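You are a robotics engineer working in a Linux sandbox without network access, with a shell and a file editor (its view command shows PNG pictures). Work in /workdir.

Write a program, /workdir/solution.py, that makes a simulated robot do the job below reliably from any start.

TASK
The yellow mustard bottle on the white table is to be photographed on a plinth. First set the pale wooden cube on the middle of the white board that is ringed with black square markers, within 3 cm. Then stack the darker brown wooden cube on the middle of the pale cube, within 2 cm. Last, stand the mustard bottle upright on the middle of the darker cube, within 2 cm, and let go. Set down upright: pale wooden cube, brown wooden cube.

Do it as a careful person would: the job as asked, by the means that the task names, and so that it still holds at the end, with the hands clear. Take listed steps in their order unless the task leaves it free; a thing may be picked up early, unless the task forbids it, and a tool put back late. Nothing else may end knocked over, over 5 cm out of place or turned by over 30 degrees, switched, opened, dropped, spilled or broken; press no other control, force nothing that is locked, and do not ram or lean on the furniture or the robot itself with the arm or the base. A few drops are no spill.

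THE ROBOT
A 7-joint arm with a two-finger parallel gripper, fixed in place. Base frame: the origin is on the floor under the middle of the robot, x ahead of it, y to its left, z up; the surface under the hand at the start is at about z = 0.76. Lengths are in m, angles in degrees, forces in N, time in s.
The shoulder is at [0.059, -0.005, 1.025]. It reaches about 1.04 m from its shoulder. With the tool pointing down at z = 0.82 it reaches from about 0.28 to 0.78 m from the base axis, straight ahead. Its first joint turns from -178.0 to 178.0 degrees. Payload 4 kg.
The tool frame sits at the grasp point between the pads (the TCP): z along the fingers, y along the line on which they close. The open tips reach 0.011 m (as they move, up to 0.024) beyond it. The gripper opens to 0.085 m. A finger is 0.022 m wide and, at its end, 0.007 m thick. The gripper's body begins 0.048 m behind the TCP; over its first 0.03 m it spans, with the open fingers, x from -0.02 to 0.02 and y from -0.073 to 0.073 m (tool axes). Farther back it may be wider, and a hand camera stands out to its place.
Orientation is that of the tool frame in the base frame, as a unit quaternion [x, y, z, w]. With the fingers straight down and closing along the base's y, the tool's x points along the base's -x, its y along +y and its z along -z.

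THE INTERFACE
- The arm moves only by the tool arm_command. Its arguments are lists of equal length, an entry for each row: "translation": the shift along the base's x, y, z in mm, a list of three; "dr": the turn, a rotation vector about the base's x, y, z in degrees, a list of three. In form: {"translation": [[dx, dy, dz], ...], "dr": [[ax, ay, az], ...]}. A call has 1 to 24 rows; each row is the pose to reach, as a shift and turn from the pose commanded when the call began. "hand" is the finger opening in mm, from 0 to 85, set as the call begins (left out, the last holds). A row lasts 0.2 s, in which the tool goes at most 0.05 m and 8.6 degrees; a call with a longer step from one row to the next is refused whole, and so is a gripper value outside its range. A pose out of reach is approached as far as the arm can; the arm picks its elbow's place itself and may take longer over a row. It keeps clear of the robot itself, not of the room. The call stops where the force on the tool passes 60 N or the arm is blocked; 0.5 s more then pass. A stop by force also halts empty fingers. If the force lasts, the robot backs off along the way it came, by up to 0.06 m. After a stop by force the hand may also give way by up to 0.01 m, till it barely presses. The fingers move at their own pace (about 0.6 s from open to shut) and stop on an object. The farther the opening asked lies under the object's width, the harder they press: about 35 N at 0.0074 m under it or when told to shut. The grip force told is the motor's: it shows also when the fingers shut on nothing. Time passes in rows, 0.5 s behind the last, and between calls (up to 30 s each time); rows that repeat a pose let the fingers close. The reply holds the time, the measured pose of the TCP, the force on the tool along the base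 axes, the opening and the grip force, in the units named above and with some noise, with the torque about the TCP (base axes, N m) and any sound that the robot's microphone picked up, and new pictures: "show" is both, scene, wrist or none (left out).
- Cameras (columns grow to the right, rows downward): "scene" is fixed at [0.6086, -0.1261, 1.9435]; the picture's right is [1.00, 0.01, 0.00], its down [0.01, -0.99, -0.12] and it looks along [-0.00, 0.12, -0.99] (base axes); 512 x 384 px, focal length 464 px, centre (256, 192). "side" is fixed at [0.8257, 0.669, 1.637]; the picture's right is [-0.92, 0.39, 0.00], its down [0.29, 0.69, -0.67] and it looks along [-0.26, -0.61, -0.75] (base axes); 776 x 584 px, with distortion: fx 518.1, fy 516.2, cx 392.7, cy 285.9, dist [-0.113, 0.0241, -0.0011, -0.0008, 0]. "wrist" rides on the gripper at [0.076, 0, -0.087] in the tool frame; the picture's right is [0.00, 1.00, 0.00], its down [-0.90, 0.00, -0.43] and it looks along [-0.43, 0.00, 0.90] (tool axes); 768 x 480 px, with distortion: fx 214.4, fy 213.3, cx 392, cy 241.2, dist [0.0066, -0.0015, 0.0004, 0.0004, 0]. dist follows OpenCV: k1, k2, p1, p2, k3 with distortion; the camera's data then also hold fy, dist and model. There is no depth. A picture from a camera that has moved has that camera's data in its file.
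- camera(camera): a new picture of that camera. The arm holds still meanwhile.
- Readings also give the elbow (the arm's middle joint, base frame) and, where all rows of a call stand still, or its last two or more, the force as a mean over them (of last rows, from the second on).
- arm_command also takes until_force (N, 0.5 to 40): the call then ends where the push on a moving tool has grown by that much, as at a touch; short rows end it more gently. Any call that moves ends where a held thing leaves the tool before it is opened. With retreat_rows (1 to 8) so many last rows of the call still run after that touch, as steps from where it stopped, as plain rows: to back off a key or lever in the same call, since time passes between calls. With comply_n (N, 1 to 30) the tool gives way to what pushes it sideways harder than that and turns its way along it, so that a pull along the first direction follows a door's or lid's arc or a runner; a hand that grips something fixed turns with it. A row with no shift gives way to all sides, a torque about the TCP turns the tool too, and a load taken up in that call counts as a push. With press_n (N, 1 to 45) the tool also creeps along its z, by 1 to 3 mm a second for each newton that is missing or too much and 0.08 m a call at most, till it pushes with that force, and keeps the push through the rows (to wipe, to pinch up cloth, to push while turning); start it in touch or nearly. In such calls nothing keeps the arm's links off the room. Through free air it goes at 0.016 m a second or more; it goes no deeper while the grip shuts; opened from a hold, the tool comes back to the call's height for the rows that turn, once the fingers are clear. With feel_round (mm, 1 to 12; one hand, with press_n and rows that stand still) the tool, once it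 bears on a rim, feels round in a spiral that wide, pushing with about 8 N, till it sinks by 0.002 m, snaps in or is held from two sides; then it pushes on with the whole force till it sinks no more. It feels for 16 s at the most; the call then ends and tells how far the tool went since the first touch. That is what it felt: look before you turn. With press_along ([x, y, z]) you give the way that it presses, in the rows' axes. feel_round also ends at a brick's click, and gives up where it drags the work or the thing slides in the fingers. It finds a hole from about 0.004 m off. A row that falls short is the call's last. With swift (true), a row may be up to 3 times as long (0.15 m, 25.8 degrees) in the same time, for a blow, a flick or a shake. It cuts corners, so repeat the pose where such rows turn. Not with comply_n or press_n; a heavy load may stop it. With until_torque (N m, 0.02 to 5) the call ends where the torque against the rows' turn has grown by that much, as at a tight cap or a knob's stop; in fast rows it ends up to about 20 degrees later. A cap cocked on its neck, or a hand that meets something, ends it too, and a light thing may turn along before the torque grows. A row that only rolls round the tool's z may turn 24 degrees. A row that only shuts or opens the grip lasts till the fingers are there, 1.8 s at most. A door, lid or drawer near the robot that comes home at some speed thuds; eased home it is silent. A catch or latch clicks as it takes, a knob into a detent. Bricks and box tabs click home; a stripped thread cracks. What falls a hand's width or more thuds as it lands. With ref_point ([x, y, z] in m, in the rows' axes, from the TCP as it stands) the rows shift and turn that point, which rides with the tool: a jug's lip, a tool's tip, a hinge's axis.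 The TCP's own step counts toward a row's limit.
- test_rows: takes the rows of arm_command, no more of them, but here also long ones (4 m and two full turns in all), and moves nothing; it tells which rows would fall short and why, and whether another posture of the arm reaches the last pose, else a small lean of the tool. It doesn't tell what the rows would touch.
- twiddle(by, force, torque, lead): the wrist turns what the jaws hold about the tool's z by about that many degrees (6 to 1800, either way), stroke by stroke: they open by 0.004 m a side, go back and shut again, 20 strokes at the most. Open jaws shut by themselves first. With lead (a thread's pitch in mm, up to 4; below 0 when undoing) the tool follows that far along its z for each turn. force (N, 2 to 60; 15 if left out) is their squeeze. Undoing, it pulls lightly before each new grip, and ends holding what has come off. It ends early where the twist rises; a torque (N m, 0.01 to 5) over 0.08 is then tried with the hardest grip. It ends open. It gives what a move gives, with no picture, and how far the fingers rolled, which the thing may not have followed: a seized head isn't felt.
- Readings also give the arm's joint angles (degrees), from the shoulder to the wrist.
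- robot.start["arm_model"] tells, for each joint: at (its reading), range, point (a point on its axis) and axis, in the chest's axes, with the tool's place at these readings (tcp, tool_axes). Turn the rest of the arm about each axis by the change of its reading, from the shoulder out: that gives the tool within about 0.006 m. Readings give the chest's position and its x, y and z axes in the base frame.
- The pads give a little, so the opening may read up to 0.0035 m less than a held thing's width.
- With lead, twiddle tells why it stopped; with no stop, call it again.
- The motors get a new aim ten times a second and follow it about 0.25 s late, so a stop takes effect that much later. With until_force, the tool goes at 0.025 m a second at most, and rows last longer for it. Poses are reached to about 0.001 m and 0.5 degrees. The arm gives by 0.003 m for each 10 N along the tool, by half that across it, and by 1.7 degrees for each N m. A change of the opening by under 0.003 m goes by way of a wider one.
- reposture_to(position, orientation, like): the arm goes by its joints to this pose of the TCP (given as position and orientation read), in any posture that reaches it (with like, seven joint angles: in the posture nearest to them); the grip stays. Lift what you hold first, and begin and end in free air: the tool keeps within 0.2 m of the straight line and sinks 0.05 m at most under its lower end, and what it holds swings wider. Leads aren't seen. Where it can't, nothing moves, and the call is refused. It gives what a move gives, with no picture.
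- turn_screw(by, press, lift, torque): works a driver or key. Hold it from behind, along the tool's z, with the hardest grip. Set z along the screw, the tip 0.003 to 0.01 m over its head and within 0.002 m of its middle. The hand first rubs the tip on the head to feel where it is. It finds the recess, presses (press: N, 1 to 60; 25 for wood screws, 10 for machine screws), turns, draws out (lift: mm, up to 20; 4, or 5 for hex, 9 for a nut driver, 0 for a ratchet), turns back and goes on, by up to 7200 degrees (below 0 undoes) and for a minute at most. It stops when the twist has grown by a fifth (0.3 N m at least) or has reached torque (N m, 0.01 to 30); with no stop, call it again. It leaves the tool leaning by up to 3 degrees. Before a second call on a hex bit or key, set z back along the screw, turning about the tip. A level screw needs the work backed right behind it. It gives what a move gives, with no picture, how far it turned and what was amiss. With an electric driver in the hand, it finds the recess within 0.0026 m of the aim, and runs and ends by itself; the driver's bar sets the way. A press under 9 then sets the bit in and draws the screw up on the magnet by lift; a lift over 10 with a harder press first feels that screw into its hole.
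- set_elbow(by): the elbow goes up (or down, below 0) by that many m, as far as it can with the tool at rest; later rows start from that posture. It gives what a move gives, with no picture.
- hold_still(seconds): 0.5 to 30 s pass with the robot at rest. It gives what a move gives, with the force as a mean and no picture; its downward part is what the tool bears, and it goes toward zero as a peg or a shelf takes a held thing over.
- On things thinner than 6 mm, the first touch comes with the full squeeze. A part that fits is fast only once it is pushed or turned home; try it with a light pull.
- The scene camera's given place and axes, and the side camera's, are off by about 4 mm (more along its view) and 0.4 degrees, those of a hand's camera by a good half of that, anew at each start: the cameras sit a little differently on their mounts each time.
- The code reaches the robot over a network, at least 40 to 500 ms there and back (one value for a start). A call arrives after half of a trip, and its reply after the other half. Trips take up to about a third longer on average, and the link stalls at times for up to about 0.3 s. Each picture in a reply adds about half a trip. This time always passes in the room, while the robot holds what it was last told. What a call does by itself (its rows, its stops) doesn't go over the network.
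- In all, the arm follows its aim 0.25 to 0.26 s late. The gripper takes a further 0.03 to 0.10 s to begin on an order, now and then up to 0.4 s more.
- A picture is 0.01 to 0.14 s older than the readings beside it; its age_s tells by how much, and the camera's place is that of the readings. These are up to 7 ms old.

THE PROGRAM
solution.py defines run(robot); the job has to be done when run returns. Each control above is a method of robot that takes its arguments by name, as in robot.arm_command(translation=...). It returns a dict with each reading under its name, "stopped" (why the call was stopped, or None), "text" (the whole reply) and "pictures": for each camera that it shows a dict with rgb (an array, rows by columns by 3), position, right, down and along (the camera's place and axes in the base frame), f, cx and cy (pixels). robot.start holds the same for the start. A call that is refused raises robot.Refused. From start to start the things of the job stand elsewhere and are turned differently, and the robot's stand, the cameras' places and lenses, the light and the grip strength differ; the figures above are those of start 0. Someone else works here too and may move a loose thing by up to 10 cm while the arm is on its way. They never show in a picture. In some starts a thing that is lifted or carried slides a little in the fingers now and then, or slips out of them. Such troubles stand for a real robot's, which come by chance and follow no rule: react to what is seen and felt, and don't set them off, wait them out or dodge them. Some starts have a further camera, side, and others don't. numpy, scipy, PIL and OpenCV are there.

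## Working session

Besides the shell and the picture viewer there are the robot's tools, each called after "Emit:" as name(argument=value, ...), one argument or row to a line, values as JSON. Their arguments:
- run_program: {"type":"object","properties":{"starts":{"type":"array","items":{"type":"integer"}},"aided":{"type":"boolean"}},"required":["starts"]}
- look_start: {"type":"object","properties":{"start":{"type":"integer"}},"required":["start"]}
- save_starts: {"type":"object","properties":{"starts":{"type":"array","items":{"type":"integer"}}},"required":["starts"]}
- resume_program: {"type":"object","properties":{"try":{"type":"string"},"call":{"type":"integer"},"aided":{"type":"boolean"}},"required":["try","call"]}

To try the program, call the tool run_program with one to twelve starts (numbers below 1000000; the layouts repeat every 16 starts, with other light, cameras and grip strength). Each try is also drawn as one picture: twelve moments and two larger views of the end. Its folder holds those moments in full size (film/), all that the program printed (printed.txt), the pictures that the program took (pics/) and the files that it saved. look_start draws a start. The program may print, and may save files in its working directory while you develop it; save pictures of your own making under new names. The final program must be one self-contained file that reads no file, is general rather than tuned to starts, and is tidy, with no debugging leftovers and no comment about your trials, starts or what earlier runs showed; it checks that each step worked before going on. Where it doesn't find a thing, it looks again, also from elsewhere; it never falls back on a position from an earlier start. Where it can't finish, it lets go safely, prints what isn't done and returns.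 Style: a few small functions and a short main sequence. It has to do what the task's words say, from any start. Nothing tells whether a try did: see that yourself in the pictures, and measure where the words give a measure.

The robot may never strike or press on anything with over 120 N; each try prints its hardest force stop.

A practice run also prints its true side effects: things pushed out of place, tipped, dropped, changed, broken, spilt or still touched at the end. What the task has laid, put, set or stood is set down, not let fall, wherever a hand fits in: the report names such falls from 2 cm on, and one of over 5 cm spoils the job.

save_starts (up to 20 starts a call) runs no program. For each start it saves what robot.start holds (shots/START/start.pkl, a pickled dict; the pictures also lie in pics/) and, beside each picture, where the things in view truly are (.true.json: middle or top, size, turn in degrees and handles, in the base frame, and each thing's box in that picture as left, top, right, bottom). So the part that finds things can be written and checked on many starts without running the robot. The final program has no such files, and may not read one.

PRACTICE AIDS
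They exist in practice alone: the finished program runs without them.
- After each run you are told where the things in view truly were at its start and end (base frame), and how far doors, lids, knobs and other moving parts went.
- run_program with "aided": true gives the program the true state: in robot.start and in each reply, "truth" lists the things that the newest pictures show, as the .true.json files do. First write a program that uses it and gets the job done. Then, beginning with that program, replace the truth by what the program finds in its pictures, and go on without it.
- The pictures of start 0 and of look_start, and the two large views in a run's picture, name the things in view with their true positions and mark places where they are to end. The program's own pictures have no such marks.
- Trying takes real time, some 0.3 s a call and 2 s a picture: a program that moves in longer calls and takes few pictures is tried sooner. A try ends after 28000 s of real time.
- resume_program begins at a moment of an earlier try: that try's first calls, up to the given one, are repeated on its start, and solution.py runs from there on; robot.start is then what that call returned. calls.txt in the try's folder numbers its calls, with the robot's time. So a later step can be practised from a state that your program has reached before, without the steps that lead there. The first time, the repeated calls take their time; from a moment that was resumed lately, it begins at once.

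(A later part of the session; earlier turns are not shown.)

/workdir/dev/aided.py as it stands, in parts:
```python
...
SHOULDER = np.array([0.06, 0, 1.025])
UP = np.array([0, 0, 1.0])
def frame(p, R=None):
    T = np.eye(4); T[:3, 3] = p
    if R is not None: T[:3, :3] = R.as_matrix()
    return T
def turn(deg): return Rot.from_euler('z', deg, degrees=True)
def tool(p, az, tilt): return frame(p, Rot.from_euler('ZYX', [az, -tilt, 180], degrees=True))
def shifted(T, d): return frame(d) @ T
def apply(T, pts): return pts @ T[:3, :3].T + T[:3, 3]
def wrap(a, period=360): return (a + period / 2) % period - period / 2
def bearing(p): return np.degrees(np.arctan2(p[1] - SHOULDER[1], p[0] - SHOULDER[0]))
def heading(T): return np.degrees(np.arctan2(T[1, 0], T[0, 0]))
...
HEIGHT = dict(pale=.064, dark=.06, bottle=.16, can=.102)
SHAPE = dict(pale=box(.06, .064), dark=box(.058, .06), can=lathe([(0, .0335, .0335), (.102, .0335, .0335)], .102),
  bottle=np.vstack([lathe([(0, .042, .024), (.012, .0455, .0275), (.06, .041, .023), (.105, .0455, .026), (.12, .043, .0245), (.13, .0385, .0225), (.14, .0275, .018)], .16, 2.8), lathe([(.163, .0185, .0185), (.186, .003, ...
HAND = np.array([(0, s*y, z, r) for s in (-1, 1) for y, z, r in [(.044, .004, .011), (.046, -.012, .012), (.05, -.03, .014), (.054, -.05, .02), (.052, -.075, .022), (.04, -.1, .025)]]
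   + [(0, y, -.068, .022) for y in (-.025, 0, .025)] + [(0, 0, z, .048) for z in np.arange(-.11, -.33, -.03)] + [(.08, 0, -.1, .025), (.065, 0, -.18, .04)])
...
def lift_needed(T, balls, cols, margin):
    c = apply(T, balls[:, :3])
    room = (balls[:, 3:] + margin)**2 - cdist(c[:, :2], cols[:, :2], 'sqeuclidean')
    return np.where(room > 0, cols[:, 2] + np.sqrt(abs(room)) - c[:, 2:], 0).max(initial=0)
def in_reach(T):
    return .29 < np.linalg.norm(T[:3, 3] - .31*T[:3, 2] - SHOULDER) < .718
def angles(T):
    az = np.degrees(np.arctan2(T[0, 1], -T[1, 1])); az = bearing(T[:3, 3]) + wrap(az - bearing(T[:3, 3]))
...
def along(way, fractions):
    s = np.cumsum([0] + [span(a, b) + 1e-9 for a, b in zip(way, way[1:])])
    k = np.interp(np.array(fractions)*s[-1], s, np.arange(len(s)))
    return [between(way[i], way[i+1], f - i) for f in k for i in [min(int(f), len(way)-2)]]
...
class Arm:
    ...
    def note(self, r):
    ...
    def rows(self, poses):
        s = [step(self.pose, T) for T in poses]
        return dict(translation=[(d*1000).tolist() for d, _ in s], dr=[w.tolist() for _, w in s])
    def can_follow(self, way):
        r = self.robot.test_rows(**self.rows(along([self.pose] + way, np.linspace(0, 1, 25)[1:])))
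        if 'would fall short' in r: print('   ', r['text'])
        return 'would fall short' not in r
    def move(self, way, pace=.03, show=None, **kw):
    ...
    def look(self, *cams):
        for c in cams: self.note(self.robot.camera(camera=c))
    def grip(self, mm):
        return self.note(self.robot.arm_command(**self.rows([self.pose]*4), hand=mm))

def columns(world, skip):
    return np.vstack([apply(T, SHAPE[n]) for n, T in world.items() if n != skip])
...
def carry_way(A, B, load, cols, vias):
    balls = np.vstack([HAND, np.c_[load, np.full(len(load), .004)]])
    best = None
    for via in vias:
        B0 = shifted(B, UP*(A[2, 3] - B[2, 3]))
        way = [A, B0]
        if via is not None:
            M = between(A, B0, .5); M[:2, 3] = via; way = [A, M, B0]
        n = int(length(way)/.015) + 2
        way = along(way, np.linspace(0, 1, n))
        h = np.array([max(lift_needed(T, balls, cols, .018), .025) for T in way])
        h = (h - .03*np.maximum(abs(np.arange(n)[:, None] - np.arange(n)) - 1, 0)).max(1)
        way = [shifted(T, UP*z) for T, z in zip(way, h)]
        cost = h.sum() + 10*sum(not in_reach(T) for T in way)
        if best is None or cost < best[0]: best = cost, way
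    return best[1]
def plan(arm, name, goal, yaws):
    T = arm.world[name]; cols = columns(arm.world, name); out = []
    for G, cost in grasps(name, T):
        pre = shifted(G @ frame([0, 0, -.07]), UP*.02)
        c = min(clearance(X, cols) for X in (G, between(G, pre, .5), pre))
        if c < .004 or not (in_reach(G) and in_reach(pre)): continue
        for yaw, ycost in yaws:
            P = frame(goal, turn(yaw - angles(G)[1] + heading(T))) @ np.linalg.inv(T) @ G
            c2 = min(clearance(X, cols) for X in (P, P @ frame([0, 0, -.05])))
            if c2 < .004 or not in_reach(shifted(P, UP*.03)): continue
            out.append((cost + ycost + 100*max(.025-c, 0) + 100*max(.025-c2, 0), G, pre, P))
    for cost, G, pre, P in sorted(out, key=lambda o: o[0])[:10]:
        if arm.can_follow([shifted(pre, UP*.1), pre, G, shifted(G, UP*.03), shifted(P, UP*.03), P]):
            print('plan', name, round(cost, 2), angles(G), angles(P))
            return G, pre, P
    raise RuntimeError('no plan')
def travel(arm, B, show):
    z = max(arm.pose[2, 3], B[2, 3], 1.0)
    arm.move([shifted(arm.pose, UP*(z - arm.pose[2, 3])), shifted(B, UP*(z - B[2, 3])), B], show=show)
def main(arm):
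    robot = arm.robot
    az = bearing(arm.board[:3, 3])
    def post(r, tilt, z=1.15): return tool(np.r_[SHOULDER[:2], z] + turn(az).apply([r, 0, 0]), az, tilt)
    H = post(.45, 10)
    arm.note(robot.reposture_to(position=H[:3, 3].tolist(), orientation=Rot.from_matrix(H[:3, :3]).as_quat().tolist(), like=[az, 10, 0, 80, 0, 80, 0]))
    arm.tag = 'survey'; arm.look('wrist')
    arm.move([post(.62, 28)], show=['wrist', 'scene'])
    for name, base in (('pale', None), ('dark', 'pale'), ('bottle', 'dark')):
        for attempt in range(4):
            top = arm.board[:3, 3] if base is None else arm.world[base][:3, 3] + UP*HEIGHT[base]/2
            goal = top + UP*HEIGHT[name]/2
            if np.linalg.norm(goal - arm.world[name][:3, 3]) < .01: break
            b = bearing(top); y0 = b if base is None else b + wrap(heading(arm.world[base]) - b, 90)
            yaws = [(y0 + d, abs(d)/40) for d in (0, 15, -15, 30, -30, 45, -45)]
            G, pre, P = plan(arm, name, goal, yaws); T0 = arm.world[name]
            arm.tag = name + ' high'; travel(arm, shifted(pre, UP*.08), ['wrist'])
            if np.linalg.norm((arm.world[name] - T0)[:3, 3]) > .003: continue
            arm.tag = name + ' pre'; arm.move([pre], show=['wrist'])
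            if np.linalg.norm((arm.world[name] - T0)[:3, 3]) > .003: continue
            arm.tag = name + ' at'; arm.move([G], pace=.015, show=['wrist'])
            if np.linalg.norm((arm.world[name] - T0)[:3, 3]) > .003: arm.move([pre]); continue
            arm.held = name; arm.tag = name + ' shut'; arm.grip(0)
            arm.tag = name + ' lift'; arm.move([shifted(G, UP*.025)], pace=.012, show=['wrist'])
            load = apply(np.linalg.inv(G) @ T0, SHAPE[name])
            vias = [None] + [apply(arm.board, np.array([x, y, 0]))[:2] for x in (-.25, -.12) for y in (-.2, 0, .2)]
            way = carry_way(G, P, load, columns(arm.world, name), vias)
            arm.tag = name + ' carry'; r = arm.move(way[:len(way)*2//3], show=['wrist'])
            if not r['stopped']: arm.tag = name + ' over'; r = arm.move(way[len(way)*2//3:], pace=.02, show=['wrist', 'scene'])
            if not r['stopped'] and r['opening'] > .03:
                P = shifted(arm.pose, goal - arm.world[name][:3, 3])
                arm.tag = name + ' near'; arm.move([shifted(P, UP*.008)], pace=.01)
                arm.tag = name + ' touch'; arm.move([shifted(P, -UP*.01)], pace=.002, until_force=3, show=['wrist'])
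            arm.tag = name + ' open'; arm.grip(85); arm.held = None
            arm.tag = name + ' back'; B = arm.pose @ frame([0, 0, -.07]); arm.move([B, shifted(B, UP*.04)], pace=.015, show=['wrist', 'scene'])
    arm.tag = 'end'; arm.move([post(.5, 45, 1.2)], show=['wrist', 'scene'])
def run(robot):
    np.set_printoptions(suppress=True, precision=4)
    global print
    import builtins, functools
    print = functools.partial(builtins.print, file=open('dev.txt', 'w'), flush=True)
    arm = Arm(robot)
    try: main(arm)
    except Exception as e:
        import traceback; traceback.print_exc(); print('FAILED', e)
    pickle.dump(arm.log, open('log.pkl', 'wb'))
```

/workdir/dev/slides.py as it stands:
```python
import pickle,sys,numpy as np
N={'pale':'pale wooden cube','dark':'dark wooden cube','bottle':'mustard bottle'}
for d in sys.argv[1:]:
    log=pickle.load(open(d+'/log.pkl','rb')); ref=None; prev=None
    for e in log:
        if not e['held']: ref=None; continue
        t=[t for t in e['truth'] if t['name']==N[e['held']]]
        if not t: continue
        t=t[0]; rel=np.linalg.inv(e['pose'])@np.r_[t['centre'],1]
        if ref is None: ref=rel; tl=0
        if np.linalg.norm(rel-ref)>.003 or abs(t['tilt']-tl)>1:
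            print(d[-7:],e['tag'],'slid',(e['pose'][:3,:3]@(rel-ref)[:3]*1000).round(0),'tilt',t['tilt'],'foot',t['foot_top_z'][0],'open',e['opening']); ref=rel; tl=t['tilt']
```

View /tmp/a.png

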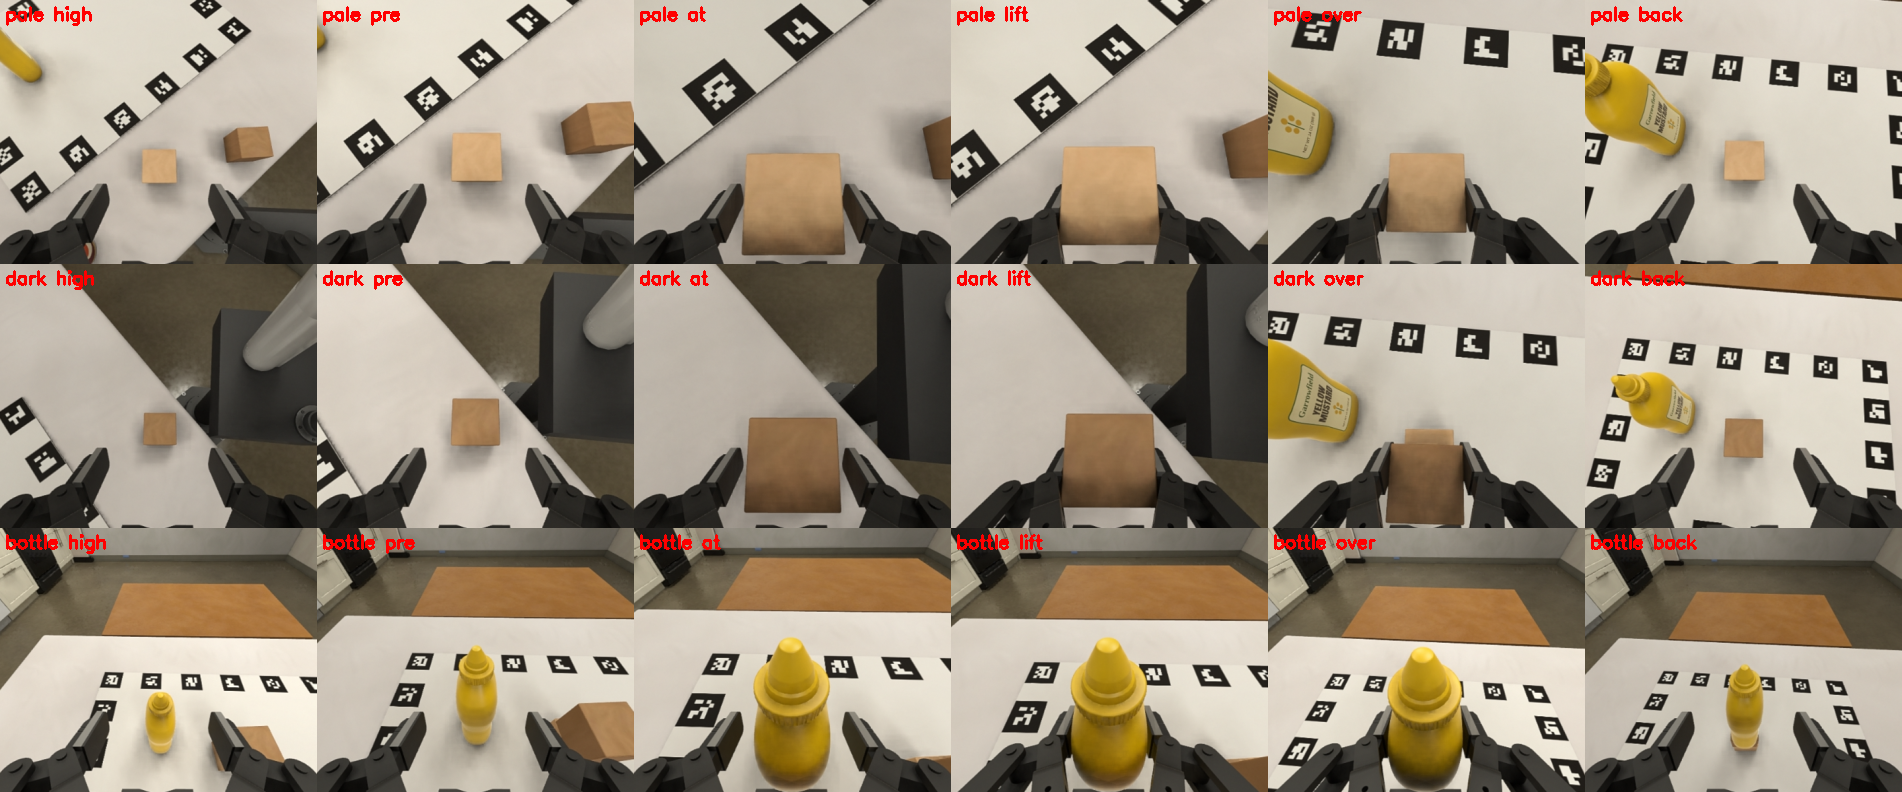

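```bash
cd /workdir; grep " err " runs/004_start1/dev.txt | sed -E 's/err.*q/q/' | awk 'NR%2==1'; for i in 2 4 5 6 8 9 10 13 14; do echo -n "$i: "; grep elbow runs/004_start$i/dev.txt | sed -E 's/err.*q/q/' | awk '{print $NF, $0}' | sort | head -1; done; grep -h "^[a-z]* [a-z]* err" runs/004_start*/dev.txt | grep -v touch | python3 -c "
import sys,re,numpy as np
for l in sys.stdin:
    a=re.findall(r'\[([^\]]*)\]',l); d=np.array(a[0].split(),float); w=np.array(a[1].split(),float)
    if np.linalg.norm(d)>3 or np.linalg.norm(w)>1: print(l.strip())
"; cat > dev/pole.py <<'EOF'
import pickle,numpy as np,cv2
# pole foot seen in scene pictures
for i,(u,v) in {1:(120,38),9:(173,60),5:(137,70),10:(166,98),14:(281,80)}.items():
    p=pickle.load(open(f'shots/{i}/start.pkl','rb'))['pictures']['scene']
    d=p['along']+p['right']*(u-p['cx'])/p['f']+p['down']*(v-p['cy'])/p['f']
    print(i,(p['position']+d*(0.75-p['position'][2])/d[2]).round(3))
EOF
python3 dev/pole.py
```

```text
survey q [34.5, 22.7, 5.3, 65.2, -3.2, 64.5, 2.2] elbow 1.4145
pale pre q [70.0, 45.8, 37.1, 91.0, -3.4, 77.9, -137.0] elbow 1.3148
pale pre q [122.6, -59.2, 92.8, 134.4, 66.3, 32.0, 3.5] elbow 1.2475
pale lift q [136.3, -57.9, 109.9, 134.5, 88.7, 20.2, -16.2] elbow 1.2531
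pale over q [175.2, -82.6, 94.0, 81.3, 107.1, 61.3, -47.5] elbow 1.0863
pale touch q [175.4, -85.4, 90.5, 80.2, 109.7, 64.1, -46.0] elbow 1.0657
pale high q [167.7, -74.3, 85.0, 95.8, 110.9, 66.3, -58.7] elbow 1.1467
pale at q [172.1, -88.8, 95.0, 89.6, 127.4, 58.3, -61.4] elbow 1.0375
pale carry q [171.2, -87.1, 93.0, 85.0, 117.8, 51.8, -46.4] elbow 1.0536
pale near q [171.4, -88.9, 93.5, 80.8, 112.9, 47.6, -36.0] elbow 1.0409
pale back q [165.5, -80.6, 88.9, 90.1, 106.3, 53.2, -37.9] elbow 1.0977
dark pre q [134.2, -66.3, 94.5, 116.5, 106.0, 78.9, -98.4] elbow 1.2017
dark lift q [135.7, -73.2, 100.6, 111.4, 113.9, 75.6, -96.6] elbow 1.1556
dark over q [175.3, -79.3, 91.0, 62.7, 78.9, 58.5, 1.6] elbow 1.1081
dark touch q [174.8, -78.4, 93.3, 64.2, 77.5, 56.5, 0.8] elbow 1.1153
2: 1.2438 pale over q [12.5, 57.8, 27.6, 70.5, -50.3, 26.3, 35.3] elbow 1.2438
4: 1.2433 pale touch q [5.3, 58.3, 26.8, 74.4, -57.7, 22.5, 43.3] elbow 1.2433
5: 1.278 bottle at q [-15.6, 53.8, -40.7, 115.7, 149.9, 54.0, -137.4] elbow 1.278
6: 1.2318 pale touch q [-22.6, 61.0, -29.7, 71.8, 60.8, 24.4, -43.5] elbow 1.2318
8: 0.9561 bottle pre q [125.5, 98.8, 114.6, 92.7, 72.6, -55.2, -170.8] elbow 0.9561
9: 1.2433 bottle at q [60.9, 58.7, -11.1, 76.2, 122.1, 27.9, -127.8] elbow 1.2433
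10: 1.2072 bottle at q [79.5, 64.1, 31.0, 68.5, -28.9, -4.0, -4.8] elbow 1.2072
13: 1.19 dark touch q [30.9, 67.3, -40.5, 46.9, -127.9, -42.4, 156.2] elbow 1.19
14: 1.2307 pale touch q [-15.1, 61.2, -30.2, 69.7, 57.7, 26.2, -40.5] elbow 1.2307
pale over err [29.6 20.5  0.4] [-0.3  0.  -4.2] q [175.2, -82.6, 94.0, 81.3, 107.1, 61.3, -47.5] elbow 1.0863
pale near err [ 26.   18.7 -13.8] [0. 0. 0.] q [175.2, -82.6, 94.0, 81.2, 107.0, 61.1, -47.3] elbow 1.0867
dark over err [0.5 5.6 0.4] [-0.6  0.1  1.5] q [175.3, -79.3, 91.0, 62.7, 78.9, 58.5, 1.6] elbow 1.1081
dark over err [-2.4 -1.5 -1.2] [0.3 0.  0. ] q [-16.2, 56.5, -35.6, 65.7, -128.0, -35.5, 146.8] elbow 1.2596
bottle over err [ 1.   2.7 -1.3] [-0.  -0.1  0.2] q [-6.3, 38.0, -9.1, 88.3, -37.6, -7.7, 41.2] elbow 1.3573
pale high err [ -11.5    4.8 -194. ] [0.2 0.4 5.9] q [67.3, 58.8, -28.6, 1.5, -11.6, 118.0, 77.0] elbow 1.2445
pale near err [ 0.7 -0.1  3.1] [0.1 0.  0. ] q [34.3, 57.2, -31.0, 75.0, 59.3, 26.2, -43.2] elbow 1.2556
1 [-0.055  0.166  0.75 ]
9 [-0.044  0.17   0.75 ]
5 [-0.039  0.165  0.75 ]
10 [0.006 0.127 0.75 ]
14 [-0.031  0.171  0.75 ]
```

```bash
cd /workdir; python3 - <<'EOF'
s=open('dev/aided.py').read()
s=s[:s.index('def run(robot)')]+'''
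def run(robot):
    np.set_printoptions(suppress=True, precision=3)
    arm = Arm(robot)
    az = bearing(arm.board[:3, 3])
    def post(r, tilt, z=1.15, a=az): return tool(np.r_[SHOULDER[:2], z] + turn(a).apply([r, 0, 0]), a, tilt)
    for r, tilt, z, a in [(.45,10,1.15,az),(.45,10,1.08,az),(.6,28,1.12,az),(.45,10,1.15,60),(.45,10,1.15,az),(.6,28,1.12,az),(.6,28,1.12,90),(.6,28,1.12,100)]:
        H = post(r, tilt, z, a)
        t = robot.test_rows(**arm.rows(along([arm.pose, H], np.linspace(0,1,13)[1:])))['text']
        try:
            rr = arm.note(robot.reposture_to(position=H[:3, 3].tolist(), orientation=Rot.from_matrix(H[:3, :3]).as_quat().tolist(), like=[a, 10, 0, 80, 0, 80, 0]))
            print(r, tilt, z, round(a), 'ok', rr['joint angles'], t[:170])
        except robot.Refused as e: print(r, tilt, z, round(a), 'refused', t[:170])
'''
open('solution.py','w').write(s)
EOF
```

```text
(no output)
```

Emit:
run_program(
  starts=[3],
  aided=true,
)

```text
start 3: the program ran to its end; ended at 18 s after 16 calls; force stops 0; side effects: none; picture: runs/005_start3/film.png
truly, at the start (base frame, m): pale wooden cube middle [0.299, 0.279, 0.792], turned 118.0 degrees; marker board top [0.237, 0.755, 0.763], turned 88.0 degrees; dark wooden cube middle [0.351, 0.456, 0.79], turned 142.0 degrees; mustard bottle middle [0.036, 0.835, 0.843], turned 90.0 degrees
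truly, at the end (base frame, m): pale wooden cube middle [0.299, 0.279, 0.792], turned 118.0 degrees; marker board top [0.237, 0.755, 0.763], turned 88.0 degrees; dark wooden cube middle [0.351, 0.456, 0.79], turned 142.0 degrees; mustard bottle middle [0.036, 0.835, 0.843], turned 90.0 degrees; nozzle cap middle [0.036, 0.835, 0.932], turned 90.0 degrees; soup can middle [-0.075, 0.39, 0.811], turned 90.0 degrees
0.45 10 1.15 77 refused every row is in reach
0.45 10 1.08 77 ok [74.9, 11.9, -2.2, 87.6, 0.6, 70.6, -0.3] every row is in reach
0.6 28 1.12 77 ok [65.0, 21.1, -18.0, 74.6, 9.6, 57.7, -6.7] every row is in reach
0.45 10 1.15 60 ok [60.3, 11.3, 0.7, 75.5, -0.2, 83.3, 0.3] every row is in reach
0.45 10 1.15 77 ok [74.0, 11.6, -3.6, 75.1, 0.9, 83.5, -0.7] every row is in reach
0.6 28 1.12 77 ok [64.6, 20.9, -18.3, 74.9, 9.3, 57.5, -6.3] every row is in reach
0.6 28 1.12 90 refused every row is in reach
0.6 28 1.12 100 ok [86.0, 21.3, -21.7, 74.5, 12.0, 58.0, -8.2] every row is in reach
```

```bash
cd /workdir; python3 - <<'EOF'
s=open('dev/aided.py').read()
s=s.replace("""    return .29 < np.linalg.norm(T[:3, 3] - .31*T[:3, 2] - SHOULDER) < .718
""","""    w = T[:3, 3] - .31*T[:3, 2] - SHOULDER; d = np.linalg.norm(w)
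    if not .28 < d < .718: return False
    rise = np.arcsin(w[2]/d) + np.arccos((.42**2 + d*d - .314**2)/(2*.42*d))
    return rise < np.radians(86)
""")
s=s.replace(".018), .025)",".03), .075)")
s=s.replace("arm.can_follow([shifted(pre, UP*.1), pre, G, shifted(G, UP*.03), shifted(P, UP*.03), P])","arm.can_follow([shifted(pre, UP*.06), pre, G, shifted(G, UP*.075), shifted(P, UP*.075), P])")
s=s.replace("if c < .004 or not (in_reach(G) and in_reach(pre)): continue","if c < .004 or not (in_reach(G) and in_reach(pre) and in_reach(shifted(pre, UP*.06))): continue")
s=s.replace("not in_reach(shifted(P, UP*.03))","not in_reach(shifted(P, UP*.06))")
a=s.index("def travel"); b=s.index("def run(robot)")
s=s[:a]+'''def travel(arm, B, show):
    way = along([arm.pose, B], np.linspace(0, 1, 20)); cols = columns(arm.world, None)
    arm.move([shifted(T, UP*lift_needed(T, HAND, cols, .02)) for T in way[1:-1]] + [B], show=show)
def main(arm):
    robot = arm.robot
    az = bearing(arm.board[:3, 3])
    def post(r, tilt, z=1.12): return tool(np.r_[SHOULDER[:2], z] + turn(az).apply([r, 0, 0]), az, tilt)
    def home(first=False):
        arm.tag = 'home'
        if not first: travel(arm, post(.56, 22), None)
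        for k in range(4):
            q = arm.last['joint angles']
            if not first and abs(q[2]) < 30 and abs(q[4]) < 45: break
            H = post(.56 - .01*k, 22)
            try:
                arm.note(robot.reposture_to(position=H[:3, 3].tolist(), orientation=Rot.from_matrix(H[:3, :3]).as_quat().tolist(), like=[az, 18, 0, 78, 0, 62, 0]))
                print('repostured', q, arm.last['joint angles']); break
            except robot.Refused: print('refused')
        arm.look('wrist')
    home(True); arm.look('scene')
    for name, base in (('pale', None), ('dark', 'pale'), ('bottle', 'dark')):
        for attempt in range(4):
            top = arm.board[:3, 3] if base is None else arm.world[base][:3, 3] + UP*HEIGHT[base]/2
            goal = top + UP*HEIGHT[name]/2
            if np.linalg.norm(goal - arm.world[name][:3, 3]) < .01: break
            b = bearing(top); y0 = b if base is None else b + wrap(heading(arm.world[base]) - b, 90)
            yaws = [(y0 + d, abs(d)/40) for d in (0, 15, -15, 30, -30, 45, -45)]
            G, pre, P = plan(arm, name, goal, yaws); T0 = arm.world[name]
            moved = lambda: np.linalg.norm((arm.world[name] - T0)[:3, 3]) > .003
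            arm.tag = name + ' high'; travel(arm, shifted(pre, UP*.06), ['wrist'])
            if moved(): home(); continue
            arm.tag = name + ' pre'; arm.move([pre], show=['wrist', 'wrist'])
            if moved(): arm.look('wrist', 'wrist', 'wrist'); home(); continue
            arm.tag = name + ' at'; arm.move([G], pace=.015, show=['wrist'])
            if moved(): arm.move([pre]); home(); continue
            arm.held = name; arm.tag = name + ' shut'; arm.grip(0)
            arm.tag = name + ' lift'; r = arm.move([shifted(G, UP*.075)], pace=.02, show=['wrist'])
            load = apply(np.linalg.inv(G) @ T0, SHAPE[name])
            vias = [None] + [apply(arm.board, np.array([x, y, 0]))[:2] for x in (-.25, -.12) for y in (-.2, 0, .2)]
            way = carry_way(G, P, load, columns(arm.world, name), vias); way[-1] = shifted(P, UP*.06)
            ok = lambda: not r['stopped'] and arm.last['opening'] > .03
            if ok(): arm.tag = name + ' carry'; r = arm.move(way[:len(way)*2//3], show=['wrist'])
            if ok(): arm.tag = name + ' over'; r = arm.move(way[len(way)*2//3:], pace=.02, show=['wrist', 'scene'])
            if ok():
                P = shifted(arm.pose, goal - arm.world[name][:3, 3])
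                arm.tag = name + ' near'; arm.move([shifted(P, UP*.008)], pace=.01)
                arm.tag = name + ' touch'; arm.move([shifted(P, -UP*.01)], pace=.002, until_force=3, show=['wrist'])
            else: arm.tag = name + ' lost'; arm.look('wrist', 'scene')
            arm.tag = name + ' open'; arm.grip(85); arm.held = None
            arm.tag = name + ' back'; B = arm.pose @ frame([0, 0, -.07]); arm.move([B, shifted(B, UP*.04)], pace=.015, show=['wrist'])
            home(); arm.look('scene')
'''+s[b:]
open('dev/aided.py','w').write(s)
EOF
sed -i 's/import traceback; traceback.print_exc(); //' dev/aided.py; cp dev/aided.py solution.py
```

```text
(no output)
```

Emit:
run_program(
  starts=[1,3,7,9,11,12,15,17,20,23,24,29],
  aided=true,
)

```text
start 1: the program ran to its end; ended at 217 s after 138 calls; force stops 0; side effects: none; picture: runs/006_start1/film.png
truly, at the start (base frame, m): pale wooden cube middle [0.354, 0.167, 0.792], turned 167.0 degrees; marker board top [0.728, 0.411, 0.763], turned 43.0 degrees; dark wooden cube middle [0.656, -0.069, 0.79], turned 67.0 degrees; mustard bottle middle [0.527, 0.641, 0.843], turned 45.0 degrees; soup can middle [0.25, 0.373, 0.811], turned 45.0 degrees
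truly, at the end (base frame, m): pale wooden cube middle [0.727, 0.411, 0.795], turned -153.0 degrees; marker board top [0.728, 0.411, 0.763], turned 43.0 degrees; dark wooden cube middle [0.729, 0.412, 0.857], turned 116.0 degrees; mustard bottle middle [0.732, 0.414, 0.967], turned 22.0 degrees; nozzle cap middle [0.732, 0.414, 1.056], turned 22.0 degrees; marker board middle [0.728, 0.411, 0.761], turned 43.0 degrees; soup can middle [0.25, 0.373, 0.811], turned 45.0 degrees
truly, parts that move: scale power button slides from 0 (shut) to 2 (open) mm: -0 at the start, -0 to -0 on the way, -0 at the end; kitchen scale tare button slides from 0 (shut) to 2 (open) mm: -0 at the start, -0 to -0 on the way, -0 at the end

start 3: the program ran to its end; ended at 113 s after 79 calls; force stops 0; side effects: none; picture: runs/006_start3/film.png
truly, at the start (base frame, m): pale wooden cube middle [0.299, 0.279, 0.792], turned 118.0 degrees; marker board top [0.237, 0.755, 0.763], turned 88.0 degrees; dark wooden cube middle [0.351, 0.456, 0.79], turned 142.0 degrees; mustard bottle middle [0.036, 0.835, 0.843], turned 90.0 degrees
truly, at the end (base frame, m): pale wooden cube middle [0.238, 0.756, 0.795], turned 77.0 degrees; marker board top [0.237, 0.755, 0.763], turned 88.0 degrees; dark wooden cube middle [0.238, 0.756, 0.857], turned 167.0 degrees; mustard bottle middle [0.237, 0.756, 0.967], turned 77.0 degrees; nozzle cap middle [0.237, 0.756, 1.056], turned 77.0 degrees; marker board middle [0.237, 0.755, 0.761], turned 88.0 degrees; soup can middle [-0.075, 0.39, 0.811], turned 90.0 degrees

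start 7: the program ran to its end; ended at 192 s after 128 calls; force stops 0; side effects: none; picture: runs/006_start7/film.png
truly, at the start (base frame, m): pale wooden cube middle [0.25, 0.25, 0.792], turned -100.0 degrees; marker board top [0.61, 0.528, 0.763], turned 43.0 degrees; dark wooden cube middle [0.5, 0.085, 0.79], turned 117.0 degrees; mustard bottle middle [0.515, 0.631, 0.843], turned 45.0 degrees; nozzle cap middle [0.515, 0.631, 0.932], turned 45.0 degrees; soup can middle [0.132, 0.491, 0.811], turned 45.0 degrees
truly, at the end (base frame, m): pale wooden cube middle [0.61, 0.527, 0.795], turned 133.0 degrees; marker board top [0.61, 0.528, 0.763], turned 43.0 degrees; dark wooden cube middle [0.611, 0.527, 0.857], turned -137.0 degrees; mustard bottle middle [0.611, 0.526, 0.967], turned 43.0 degrees; nozzle cap middle [0.611, 0.526, 1.056], turned 43.0 degrees; marker board middle [0.61, 0.528, 0.761], turned 43.0 degrees

start 9: the program ran to its end; ended at 128 s after 82 calls; force stops 0; side effects: none; picture: runs/006_start9/film.png
truly, at the start (base frame, m): pale wooden cube middle [0.246, 0.395, 0.792], turned -88.0 degrees; marker board top [0.554, 0.584, 0.763], turned 43.0 degrees; dark wooden cube middle [0.297, 0.222, 0.79], turned -175.0 degrees; mustard bottle middle [0.483, 0.728, 0.843], turned 45.0 degrees
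truly, at the end (base frame, m): pale wooden cube middle [0.554, 0.584, 0.795], turned -40.0 degrees; marker board top [0.554, 0.584, 0.763], turned 43.0 degrees; dark wooden cube middle [0.554, 0.583, 0.857], turned -40.0 degrees; mustard bottle middle [0.555, 0.584, 0.967], turned 52.0 degrees; nozzle cap middle [0.555, 0.584, 1.056], turned 52.0 degrees; marker board middle [0.554, 0.584, 0.761], turned 43.0 degrees

start 11: the program ran to its end; ended at 125 s after 79 calls; force stops 0; side effects: none; picture: runs/006_start11/film.png
truly, at the start (base frame, m): pale wooden cube middle [0.043, 0.569, 0.792], turned -160.0 degrees; marker board top [0.41, 0.728, 0.763], turned 43.0 degrees; dark wooden cube middle [0.47, 0.254, 0.79], turned -153.0 degrees; mustard bottle middle [0.269, 0.725, 0.843], turned 45.0 degrees; nozzle cap middle [0.269, 0.725, 0.932], turned 45.0 degrees
truly, at the end (base frame, m): pale wooden cube middle [0.41, 0.728, 0.795], turned 170.0 degrees; dark wooden cube middle [0.41, 0.729, 0.857], turned -100.0 degrees; mustard bottle middle [0.409, 0.731, 0.967], turned 80.0 degrees; nozzle cap middle [0.409, 0.731, 1.056], turned 80.0 degrees; marker board middle [0.41, 0.728, 0.761], turned 43.0 degrees

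start 12: the program ran to its end; ended at 221 s after 122 calls; force stops 0; side effects: none; picture: runs/006_start12/film.png
truly, at the start (base frame, m): pale wooden cube middle [0.464, 0.236, 0.792], turned 66.0 degrees; marker board top [0.707, 0.431, 0.763], turned 43.0 degrees; dark wooden cube middle [0.602, 0.067, 0.79], turned 75.0 degrees; mustard bottle middle [0.367, 0.496, 0.843], turned 45.0 degrees
truly, at the end (base frame, m): pale wooden cube middle [0.708, 0.432, 0.795], turned 34.0 degrees; marker board top [0.707, 0.431, 0.763], turned 43.0 degrees; dark wooden cube middle [0.708, 0.432, 0.857], turned 124.0 degrees; mustard bottle middle [0.708, 0.432, 0.967], turned 34.0 degrees; nozzle cap middle [0.708, 0.433, 1.056], turned 34.0 degrees; marker board middle [0.707, 0.431, 0.761], turned 43.0 degrees; soup can middle [0.228, 0.394, 0.811], turned 45.0 degrees

start 15: the program ran to its end; ended at 149 s after 93 calls; force stops 0; side effects: none; picture: runs/006_start15/film.png
truly, at the start (base frame, m): pale wooden cube middle [0.366, 0.261, 0.792], turned -145.0 degrees; marker board top [0.518, 0.62, 0.763], turned 43.0 degrees; dark wooden cube middle [0.505, 0.16, 0.79], turned 180.0 degrees; mustard bottle middle [0.318, 0.561, 0.843], turned 45.0 degrees; nozzle cap middle [0.318, 0.561, 0.932], turned 45.0 degrees
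truly, at the end (base frame, m): pale wooden cube middle [0.518, 0.621, 0.795], turned 143.0 degrees; marker board top [0.518, 0.62, 0.763], turned 43.0 degrees; dark wooden cube middle [0.519, 0.621, 0.857], turned -127.0 degrees; mustard bottle middle [0.519, 0.62, 0.967], turned 53.0 degrees; nozzle cap middle [0.519, 0.62, 1.056], turned 53.0 degrees; marker board middle [0.518, 0.62, 0.761], turned 43.0 degrees
truly, parts that move: scale power button slides from 0 (shut) to 2 (open) mm: -0 at the start, -0 to -0 on the way, -0 at the end

start 17: the program ran to its end; ended at 194 s after 142 calls; force stops 0; side effects: none; picture: runs/006_start17/film.png
truly, at the start (base frame, m): pale wooden cube middle [0.354, 0.167, 0.792], turned 167.0 degrees; marker board top [0.728, 0.411, 0.763], turned 43.0 degrees; dark wooden cube middle [0.656, -0.069, 0.79], turned 67.0 degrees; mustard bottle middle [0.527, 0.641, 0.843], turned 45.0 degrees; soup can middle [0.25, 0.373, 0.811], turned 45.0 degrees; nozzle cap middle [0.527, 0.641, 0.932], turned 45.0 degrees
truly, at the end (base frame, m): pale wooden cube middle [0.728, 0.411, 0.795], turned -58.0 degrees; marker board top [0.728, 0.411, 0.763], turned 43.0 degrees; dark wooden cube middle [0.727, 0.411, 0.857], turned 122.0 degrees; mustard bottle middle [0.728, 0.411, 0.967], turned 35.0 degrees; nozzle cap middle [0.728, 0.411, 1.056], turned 35.0 degrees; marker board middle [0.728, 0.411, 0.761], turned 43.0 degrees; soup can middle [0.25, 0.373, 0.811], turned 45.0 degrees
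truly, parts that move: scale power button slides from 0 (shut) to 2 (open) mm: -0 at the start, -0 to -0 on the way, -0 at the end; kitchen scale tare button slides from 0 (shut) to 2 (open) mm: -0 at the start, -0 to -0 on the way, -0 at the end

start 20: the program ran to its end; ended at 140 s after 94 calls; force stops 0; side effects: none; picture: runs/006_start20/film.png
truly, at the start (base frame, m): pale wooden cube middle [0.31, -0.027, 0.792], turned 16.0 degrees; marker board top [0.83, -0.111, 0.763], turned -2.0 degrees; dark wooden cube middle [0.339, -0.167, 0.79], turned 128.0 degrees; mustard bottle middle [0.688, 0.213, 0.843], turned 0.0 degrees; nozzle cap middle [0.688, 0.213, 0.932], turned 0.0 degrees; soup can middle [0.466, 0.2, 0.811], turned 0.0 degrees
truly, at the end (base frame, m): pale wooden cube middle [0.831, -0.111, 0.795], turned -98.0 degrees; marker board top [0.83, -0.111, 0.763], turned -2.0 degrees; dark wooden cube middle [0.831, -0.111, 0.857], turned -98.0 degrees; mustard bottle middle [0.831, -0.113, 0.967], turned -11.0 degrees; nozzle cap middle [0.831, -0.113, 1.056], turned -11.0 degrees; marker board middle [0.83, -0.111, 0.761], turned -2.0 degrees; soup can middle [0.466, 0.2, 0.811], turned 0.0 degrees

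start 23: the program ran to its end; ended at 248 s after 155 calls; force stops 0; side effects: none; picture: runs/006_start23/film.png
truly, at the start (base frame, m): pale wooden cube middle [0.25, 0.25, 0.792], turned -100.0 degrees; marker board top [0.61, 0.528, 0.763], turned 43.0 degrees; dark wooden cube middle [0.5, 0.085, 0.79], turned 117.0 degrees; mustard bottle middle [0.515, 0.631, 0.843], turned 45.0 degrees; soup can middle [0.132, 0.491, 0.811], turned 45.0 degrees; nozzle cap middle [0.515, 0.631, 0.932], turned 45.0 degrees
truly, at the end (base frame, m): pale wooden cube middle [0.611, 0.529, 0.795], turned -46.0 degrees; marker board top [0.61, 0.528, 0.763], turned 43.0 degrees; dark wooden cube middle [0.61, 0.53, 0.857], turned 135.0 degrees; mustard bottle middle [0.61, 0.531, 0.967], turned 45.0 degrees; nozzle cap middle [0.61, 0.531, 1.056], turned 45.0 degrees; marker board middle [0.61, 0.528, 0.761], turned 43.0 degrees
truly, parts that move: scale power button slides from 0 (shut) to 2 (open) mm: -0 at the start, -0 to -0 on the way, -0 at the end

start 24: the program ran to its end; ended at 134 s after 80 calls; force stops 0; side effects: none; picture: runs/006_start24/film.png
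truly, at the start (base frame, m): pale wooden cube middle [0.073, 0.639, 0.792], turned 171.0 degrees; marker board top [0.443, 0.696, 0.763], turned 43.0 degrees; dark wooden cube middle [0.373, 0.222, 0.79], turned -21.0 degrees; mustard bottle middle [0.301, 0.754, 0.843], turned 45.0 degrees
truly, at the end (base frame, m): pale wooden cube middle [0.443, 0.696, 0.795], turned 151.0 degrees; marker board top [0.443, 0.696, 0.763], turned 43.0 degrees; dark wooden cube middle [0.443, 0.696, 0.857], turned 61.0 degrees; mustard bottle middle [0.442, 0.697, 0.967], turned 61.0 degrees; nozzle cap middle [0.442, 0.697, 1.056], turned 61.0 degrees; marker board middle [0.443, 0.696, 0.761], turned 43.0 degrees

start 29: the program ran to its end; ended at 145 s after 80 calls; force stops 0; side effects: none; picture: runs/006_start29/film.png
truly, at the start (base frame, m): pale wooden cube middle [0.311, 0.537, 0.792], turned 58.0 degrees; marker board top [0.675, 0.588, 0.763], turned 43.0 degrees; dark wooden cube middle [0.506, 0.194, 0.79], turned -133.0 degrees; mustard bottle middle [0.416, 0.733, 0.843], turned 45.0 degrees; soup can middle [0.197, 0.55, 0.811], turned 45.0 degrees
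truly, at the end (base frame, m): pale wooden cube middle [0.675, 0.589, 0.795], turned -46.0 degrees; marker board top [0.675, 0.588, 0.763], turned 43.0 degrees; dark wooden cube middle [0.675, 0.589, 0.857], turned -136.0 degrees; mustard bottle middle [0.676, 0.589, 0.967], turned 44.0 degrees; nozzle cap middle [0.676, 0.589, 1.056], turned 44.0 degrees; soup can middle [0.197, 0.55, 0.811], turned 45.0 degrees
```

```bash
cd /workdir; python3 dev/slides.py runs/006_start*; grep "MOVED\|STOP\|FAIL\|refused" runs/006_start*/dev.txt | grep -v "touch stopped" | sed -E "s/'name'.*'centre'//; s/'size.*'yaw'//; s/runs.006_//; s/.dev.txt//" | cut -c1-260; grep -h "elbow" runs/006_start*/dev.txt | awk '{print $NF}' | sort | head -3; grep -c "short" runs/006_start*/dev.txt | tr '\n' ' '
```

```text
_start1 pale lift slid [-0.  0. -4.] tilt 0 foot 0.83 open 0.0601
_start1 pale carry slid [-95. -47. -69.] tilt 3 foot 0.76 open 0.0
_start1 pale shut slid [0. 0. 0.] tilt 3 foot 0.76 open 0.0626
_start1 pale open slid [ 0.  1. -2.] tilt 0 foot 0.763 open 0.0851
_start1 dark over slid [-14. -64. -97.] tilt 0 foot 0.763 open 0.0
_start1 bottle carry slid [-1. -0. -3.] tilt 2 foot 0.867 open 0.0545
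_start1 bottle near slid [-0. -2. -4.] tilt 4 foot 0.887 open 0.0545
_start1 bottle open slid [ 3.  3. -2.] tilt 0 foot 0.887 open 0.0852
start12 pale lift slid [ -4.  -4. -72.] tilt 0 foot 0.76 open 0.0
start12 bottle lift slid [  1.   1. -38.] tilt 0 foot 0.798 open 0.0473
start12 bottle carry slid [-17.  -5. -40.] tilt 4 foot 0.762 open 0.0072
start12 bottle open slid [-12.  19.   1.] tilt 15 foot 0.761 open 0.0853
start17 dark carry slid [ -6. -16. -75.] tilt 0 foot 0.763 open 0.0
start17 dark lift slid [ -4.  -2. -75.] tilt 0 foot 0.763 open 0.0
start17 dark lift slid [  2.   1. -41.] tilt 0 foot 0.797 open 0.0579
start17 dark carry slid [-14. -79. -55.] tilt 0 foot 0.763 open 0.0
start17 dark carry slid [ 0.  1. -5.] tilt 1 foot 0.854 open 0.0583
start20 bottle over slid [-2. -0. -5.] tilt 2 foot 0.941 open 0.0544
start20 bottle open slid [ 1. -3. -1.] tilt 0 foot 0.887 open 0.0849
start23 pale lift slid [ -6.   0. -77.] tilt 0 foot 0.76 open 0.0003
start23 dark lift slid [ 18. -19. -76.] tilt 0 foot 0.76 open 0.0555
start23 dark lift slid [ -2.  -2. -45.] tilt 10 foot 0.782 open 0.0589
start23 dark lift slid [ -9.  -7. -27.] tilt 0 foot 0.76 open 0.0589
_start7 pale lift slid [ 10.  -2. -72.] tilt 0 foot 0.76 open 0.0492
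_start7 pale lift slid [-1. -0. -3.] tilt 0 foot 0.834 open 0.0601
_start7 pale over slid [ -2.  -2. -58.] tilt 0 foot 0.763 open 0.0493
_start7 pale touch slid [-1.  1. 10.] tilt 0 foot 0.763 open 0.0002
_start7 pale open slid [-16.  14.   1.] tilt 0 foot 0.763 open 0.0852
_start9 pale carry slid [ 0. -0. -5.] tilt 0 foot 0.829 open 0.0601
start1:   MOVED pale [0.354 0.168 0.792] {: [0.367, 0.218, 0.792], : 167.0, 'tilt': 0, 'foot_top_z': [0.76, 0.824]} tcp [0.365  0.2091 0.8754] pale pre
start1:   STOP pale carry stopped in row 13: the held thing left the tool; the commanded pose is now the measured one ['clock: 48.9', 'position: [0.5786, 0.3319, 0.8737]', 'contact_force: [0.5, 1.2, -1.0]', 'ft_torque: [-0.01, -0.01, 0.01]', 'opening: 0.0', 'f
start1:   STOP dark over stopped in row 8: the held thing left the tool; the commanded pose is now the measured one ['clock: 130.7', 'position: [0.7098, 0.3216, 0.898]', 'contact_force: [-1.2, -0.3, -0.5]', 'ft_torque: [-0.05, -0.04, -0.09]', 'opening: 0.0', '
start12:   STOP pale lift stopped in row 6: the held thing left the tool; the commanded pose is now the measured one ['clock: 25.6', 'position: [0.4632, 0.2319, 0.8731]', 'contact_force: [0.1, 0.3, 0.1]', 'ft_torque: [-0.03, -0.01, 0.02]', 'opening: 0.0', 'fin
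start12:   STOP bottle carry stopped in row 11: the held thing left the tool; the commanded pose is now the measured one ['clock: 150.7', 'position: [0.5454, 0.4785, 0.9551]', 'contact_force: [2.0, -0.5, 2.2]', 'ft_torque: [0.1, 0.14, 0.18]', 'opening: 0.0072'
start15:   MOVED dark [0.505 0.16  0.79 ] {: [0.509, 0.15, 0.79], : -180.0, 'tilt': 0, 'foot_top_z': [0.76, 0.82]} tcp [0.4613 0.1601 0.8747] dark pre
start15:   MOVED dark [0.509 0.15  0.79 ] {: [0.529, 0.102, 0.79], : 180.0, 'tilt': 0, 'foot_top_z': [0.76, 0.82]} tcp [0.4613 0.1601 0.8747] dark pre
start15:   MOVED dark [0.529 0.102 0.79 ] {: [0.539, 0.081, 0.79], : 179.0, 'tilt': 0, 'foot_top_z': [0.76, 0.82]} tcp [0.4613 0.1601 0.8747] dark pre
start15:refused
start17:   STOP dark carry stopped in row 15: the held thing left the tool; the commanded pose is now the measured one ['clock: 69.5', 'position: [0.698, 0.2358, 0.8735]', 'contact_force: [-0.2, 0.8, 0.0]', 'ft_torque: [-0.02, -0.01, 0.02]', 'opening: 0.0', 'f
start17:   STOP dark lift stopped in row 6: the held thing left the tool; the commanded pose is now the measured one ['clock: 91.7', 'position: [0.6942, 0.2196, 0.875]', 'contact_force: [-0.5, -0.2, 0.7]', 'ft_torque: [-0.01, -0.03, -0.02]', 'opening: 0.0', 'f
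start17:   STOP dark carry stopped in row 7: the held thing left the tool; the commanded pose is now the measured one ['clock: 115.7', 'position: [0.708, 0.3231, 0.8961]', 'contact_force: [-0.2, 0.6, 0.2]', 'ft_torque: [-0.07, 0.02, -0.06]', 'opening: 0.0', 'f
start20:   MOVED dark [ 0.339 -0.167  0.79 ] {: [0.277, -0.162, 0.79], : 126.0, 'tilt': 0, 'foot_top_z': [0.76, 0.82]} tcp [ 0.304  -0.1947  0.8744] dark pre
start20:   MOVED dark [ 0.277 -0.162  0.79 ] {: [0.268, -0.161, 0.79], : 126.0, 'tilt': 0, 'foot_top_z': [0.76, 0.82]} tcp [ 0.304  -0.1947  0.8744] dark pre
start20:   MOVED dark [ 0.268 -0.161  0.79 ] {: [0.263, -0.16, 0.79], : 126.0, 'tilt': 0, 'foot_top_z': [0.76, 0.82]} tcp [ 0.304  -0.1947  0.8744] dark pre
start23:   STOP pale lift stopped in row 6: the held thing left the tool; the commanded pose is now the measured one ['clock: 22.4', 'position: [0.2439, 0.2506, 0.8753]', 'contact_force: [-0.2, -0.1, 0.2]', 'ft_torque: [0.01, -0.04, 0.02]', 'opening: 0.0003', 
start23:   STOP dark carry stopped in row 1: the held thing left the tool; the commanded pose is now the measured one ['clock: 98.0', 'position: [0.498, 0.0889, 0.8705]', 'contact_force: [-1.0, 0.1, -0.1]', 'ft_torque: [0.02, -0.01, 0.01]', 'opening: 0.0', 'fi
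start23:   MOVED dark [0.519 0.063 0.79 ] {: [0.576, 0.106, 0.79], : 117.0, 'tilt': 0, 'foot_top_z': [0.76, 0.82]} tcp [0.4789 0.0421 0.8743] dark pre
start23:   MOVED dark [0.576 0.106 0.79 ] {: [0.579, 0.109, 0.79], : 117.0, 'tilt': 0, 'foot_top_z': [0.76, 0.82]} tcp [0.4789 0.0421 0.8743] dark pre
start23:   STOP dark carry stopped in row 1: the held thing left the tool; the commanded pose is now the measured one ['clock: 146.1', 'position: [0.5745, 0.1083, 0.8698]', 'contact_force: [0.3, 0.6, 0.4]', 'ft_torque: [-0.03, 0.04, -0.06]', 'opening: 0.0001',
start7:   STOP pale carry stopped in row 1: the held thing left the tool; the commanded pose is now the measured one ['clock: 24.3', 'position: [0.2427, 0.2509, 0.8719]', 'contact_force: [0.2, -0.4, -0.2]', 'ft_torque: [0.04, -0.03, 0.0]', 'opening: 0.0', 'fin
start7:   STOP pale near stopped in row 1: the held thing left the tool; the commanded pose is now the measured one ['clock: 66.0', 'position: [0.6053, 0.525, 0.863]', 'contact_force: [-0.4, 0.6, 0.0]', 'ft_torque: [-0.02, 0.0, 0.01]', 'opening: 0.0002', 'fing
1.0522
1.1184
1.1361
runs/006_start1/dev.txt:0 runs/006_start11/dev.txt:0 runs/006_start12/dev.txt:0 runs/006_start15/dev.txt:0 runs/006_start17/dev.txt:0 runs/006_start20/dev.txt:0 runs/006_start23/dev.txt:0 runs/006_start24/dev.txt:0 runs/006_start29/dev.txt:0 runs/006_start3/dev.txt:0 runs/006_start7/dev.txt:0 runs/006_start9/dev.txt:0 
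```

```bash
cd /workdir; cat > dev/data.py <<'EOF'
import pickle, glob, cv2, numpy as np
from scipy.spatial.transform import Rotation as Rot
N={'pale wooden cube':'pale','dark wooden cube':'dark','mustard bottle':'bottle','soup can':'can'}
def entries(pattern, cam='wrist', tags=None):
    for d in sorted(glob.glob(pattern)):
        try: log=pickle.load(open(d+'/log.pkl','rb'))
        except FileNotFoundError: continue
        world={}
        for i,e in enumerate(log):
            for t in e['truth']:
                T=np.eye(4); T[:3,:3]=Rot.from_euler('z',t['yaw'],degrees=True).as_matrix()
                if t['name'] in N: T[:3,3]=t['centre']; world[N[t['name']]]=T; world[N[t['name']]+'_tilt']=t['tilt']
                elif t['name']=='marker board' and 'top' in t: T[:3,3]=t['top']; world['board']=T
            if cam in e['pictures'] and (tags is None or any(t in e['tag'] for t in tags)):
                p=dict(e['pictures'][cam]); p['rgb']=cv2.imdecode(p['rgb'],1)
                yield dict(e,run=d.split('/')[-1],i=i,pic=p,world=dict(world),seen={N[t['name']] for t in e['truth'] if t['name'] in N})
EOF
cat > dev/colour.py <<'EOF'
import sys; sys.path.insert(0,'dev')
from data import *; import aided as A, collections
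def proj(p,X):
    c=(X-p['position'])@np.array([p['right'],p['down'],p['along']]).T
    if (c[:,2]<.02).any(): return None
    return c[:,:2]/c[:,2:]*[p['f'],p['fy']]+[p['cx'],p['cy']]
S=collections.defaultdict(list); W=[]
for e in entries('runs/00[46]_*',tags=['home','survey','pre','lift','back']):
    p=e['pic']; rgb=p['rgb'].astype(np.float32)
    lo=rgb.min(2); white=np.median(rgb[lo>=np.percentile(lo,85)],axis=0); W.append(white)
    hsv=cv2.cvtColor(rgb/white.astype(np.float32),cv2.COLOR_RGB2HSV)
    for n in e['seen']:
        for part in ('all','top'):
            pts=A.SHAPE[n]
            if part=='top':
                if n in('bottle','can'): continue
                pts=pts[pts[:,2]>0]
            c=pts.mean(0); uv=proj(p,A.apply(e['world'][n],c+(pts-c)*.7))
            if uv is None: continue
            if n=='pale' and e['world']['dark'][2,3]>.83 or n=='dark' and e['world']['bottle'][2,3]>.9: continue
            own=e['tag'].startswith(n)
            if not own and e['tag'] not in('home','survey'): continue
            if not own and uv[:,1].max()>265: continue
            m=np.zeros(lo.shape,np.uint8); cv2.fillConvexPoly(m,cv2.convexHull(uv.astype(np.int32)),1)
            if m.sum()<50: continue
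            v=hsv[m>0].copy(); v[:,0]=(v[:,0]+180)%360-180
            S[n,part,e['tag'].split()[-1].replace('survey','home')].append(np.percentile(v,[10,50,90],axis=0))
    if e['tag'] in ('home','survey'):
        g=hsv[:260][(hsv[:260,:,2]<.5)&(hsv[:260,:,1]>.15)]; g[:,0]=(g[:,0]+180)%360-180
        S['floor','all','home'].append(np.percentile(g,[10,50,90],axis=0))
np.set_printoptions(precision=2,suppress=True,linewidth=200)
print('white',np.percentile(W,[0,5,50,100],axis=0).tolist())
for k in sorted(S):
    a=np.array(S[k]); print(k,len(a),*[f"{c}: lo{np.percentile(a[:,0,i],5):.2f} med{np.percentile(a[:,1,i],[1,50,99])} hi{np.percentile(a[:,2,i],95):.2f}" for i,c in enumerate('HSV')])
EOF
python3 dev/colour.py
```

```text
Traceback (most recent call last):
  File "/workdir/dev/colour.py", line 8, in <module>
    for e in entries('runs/00[46]_*',tags=['home','survey','pre','lift','back']):
             ~~~~~~~^^^^^^^^^^^^^^^^^^^^^^^^^^^^^^^^^^^^^^^^^^^^^^^^^^^^^^^^^^^^
  File "/workdir/dev/data.py", line 11, in entries
    T=np.eye(4); T[:3,:3]=Rot.from_euler('z',t['yaw'],degrees=True).as_matrix()
                                             ~^^^^^^^
KeyError: 'yaw'
```

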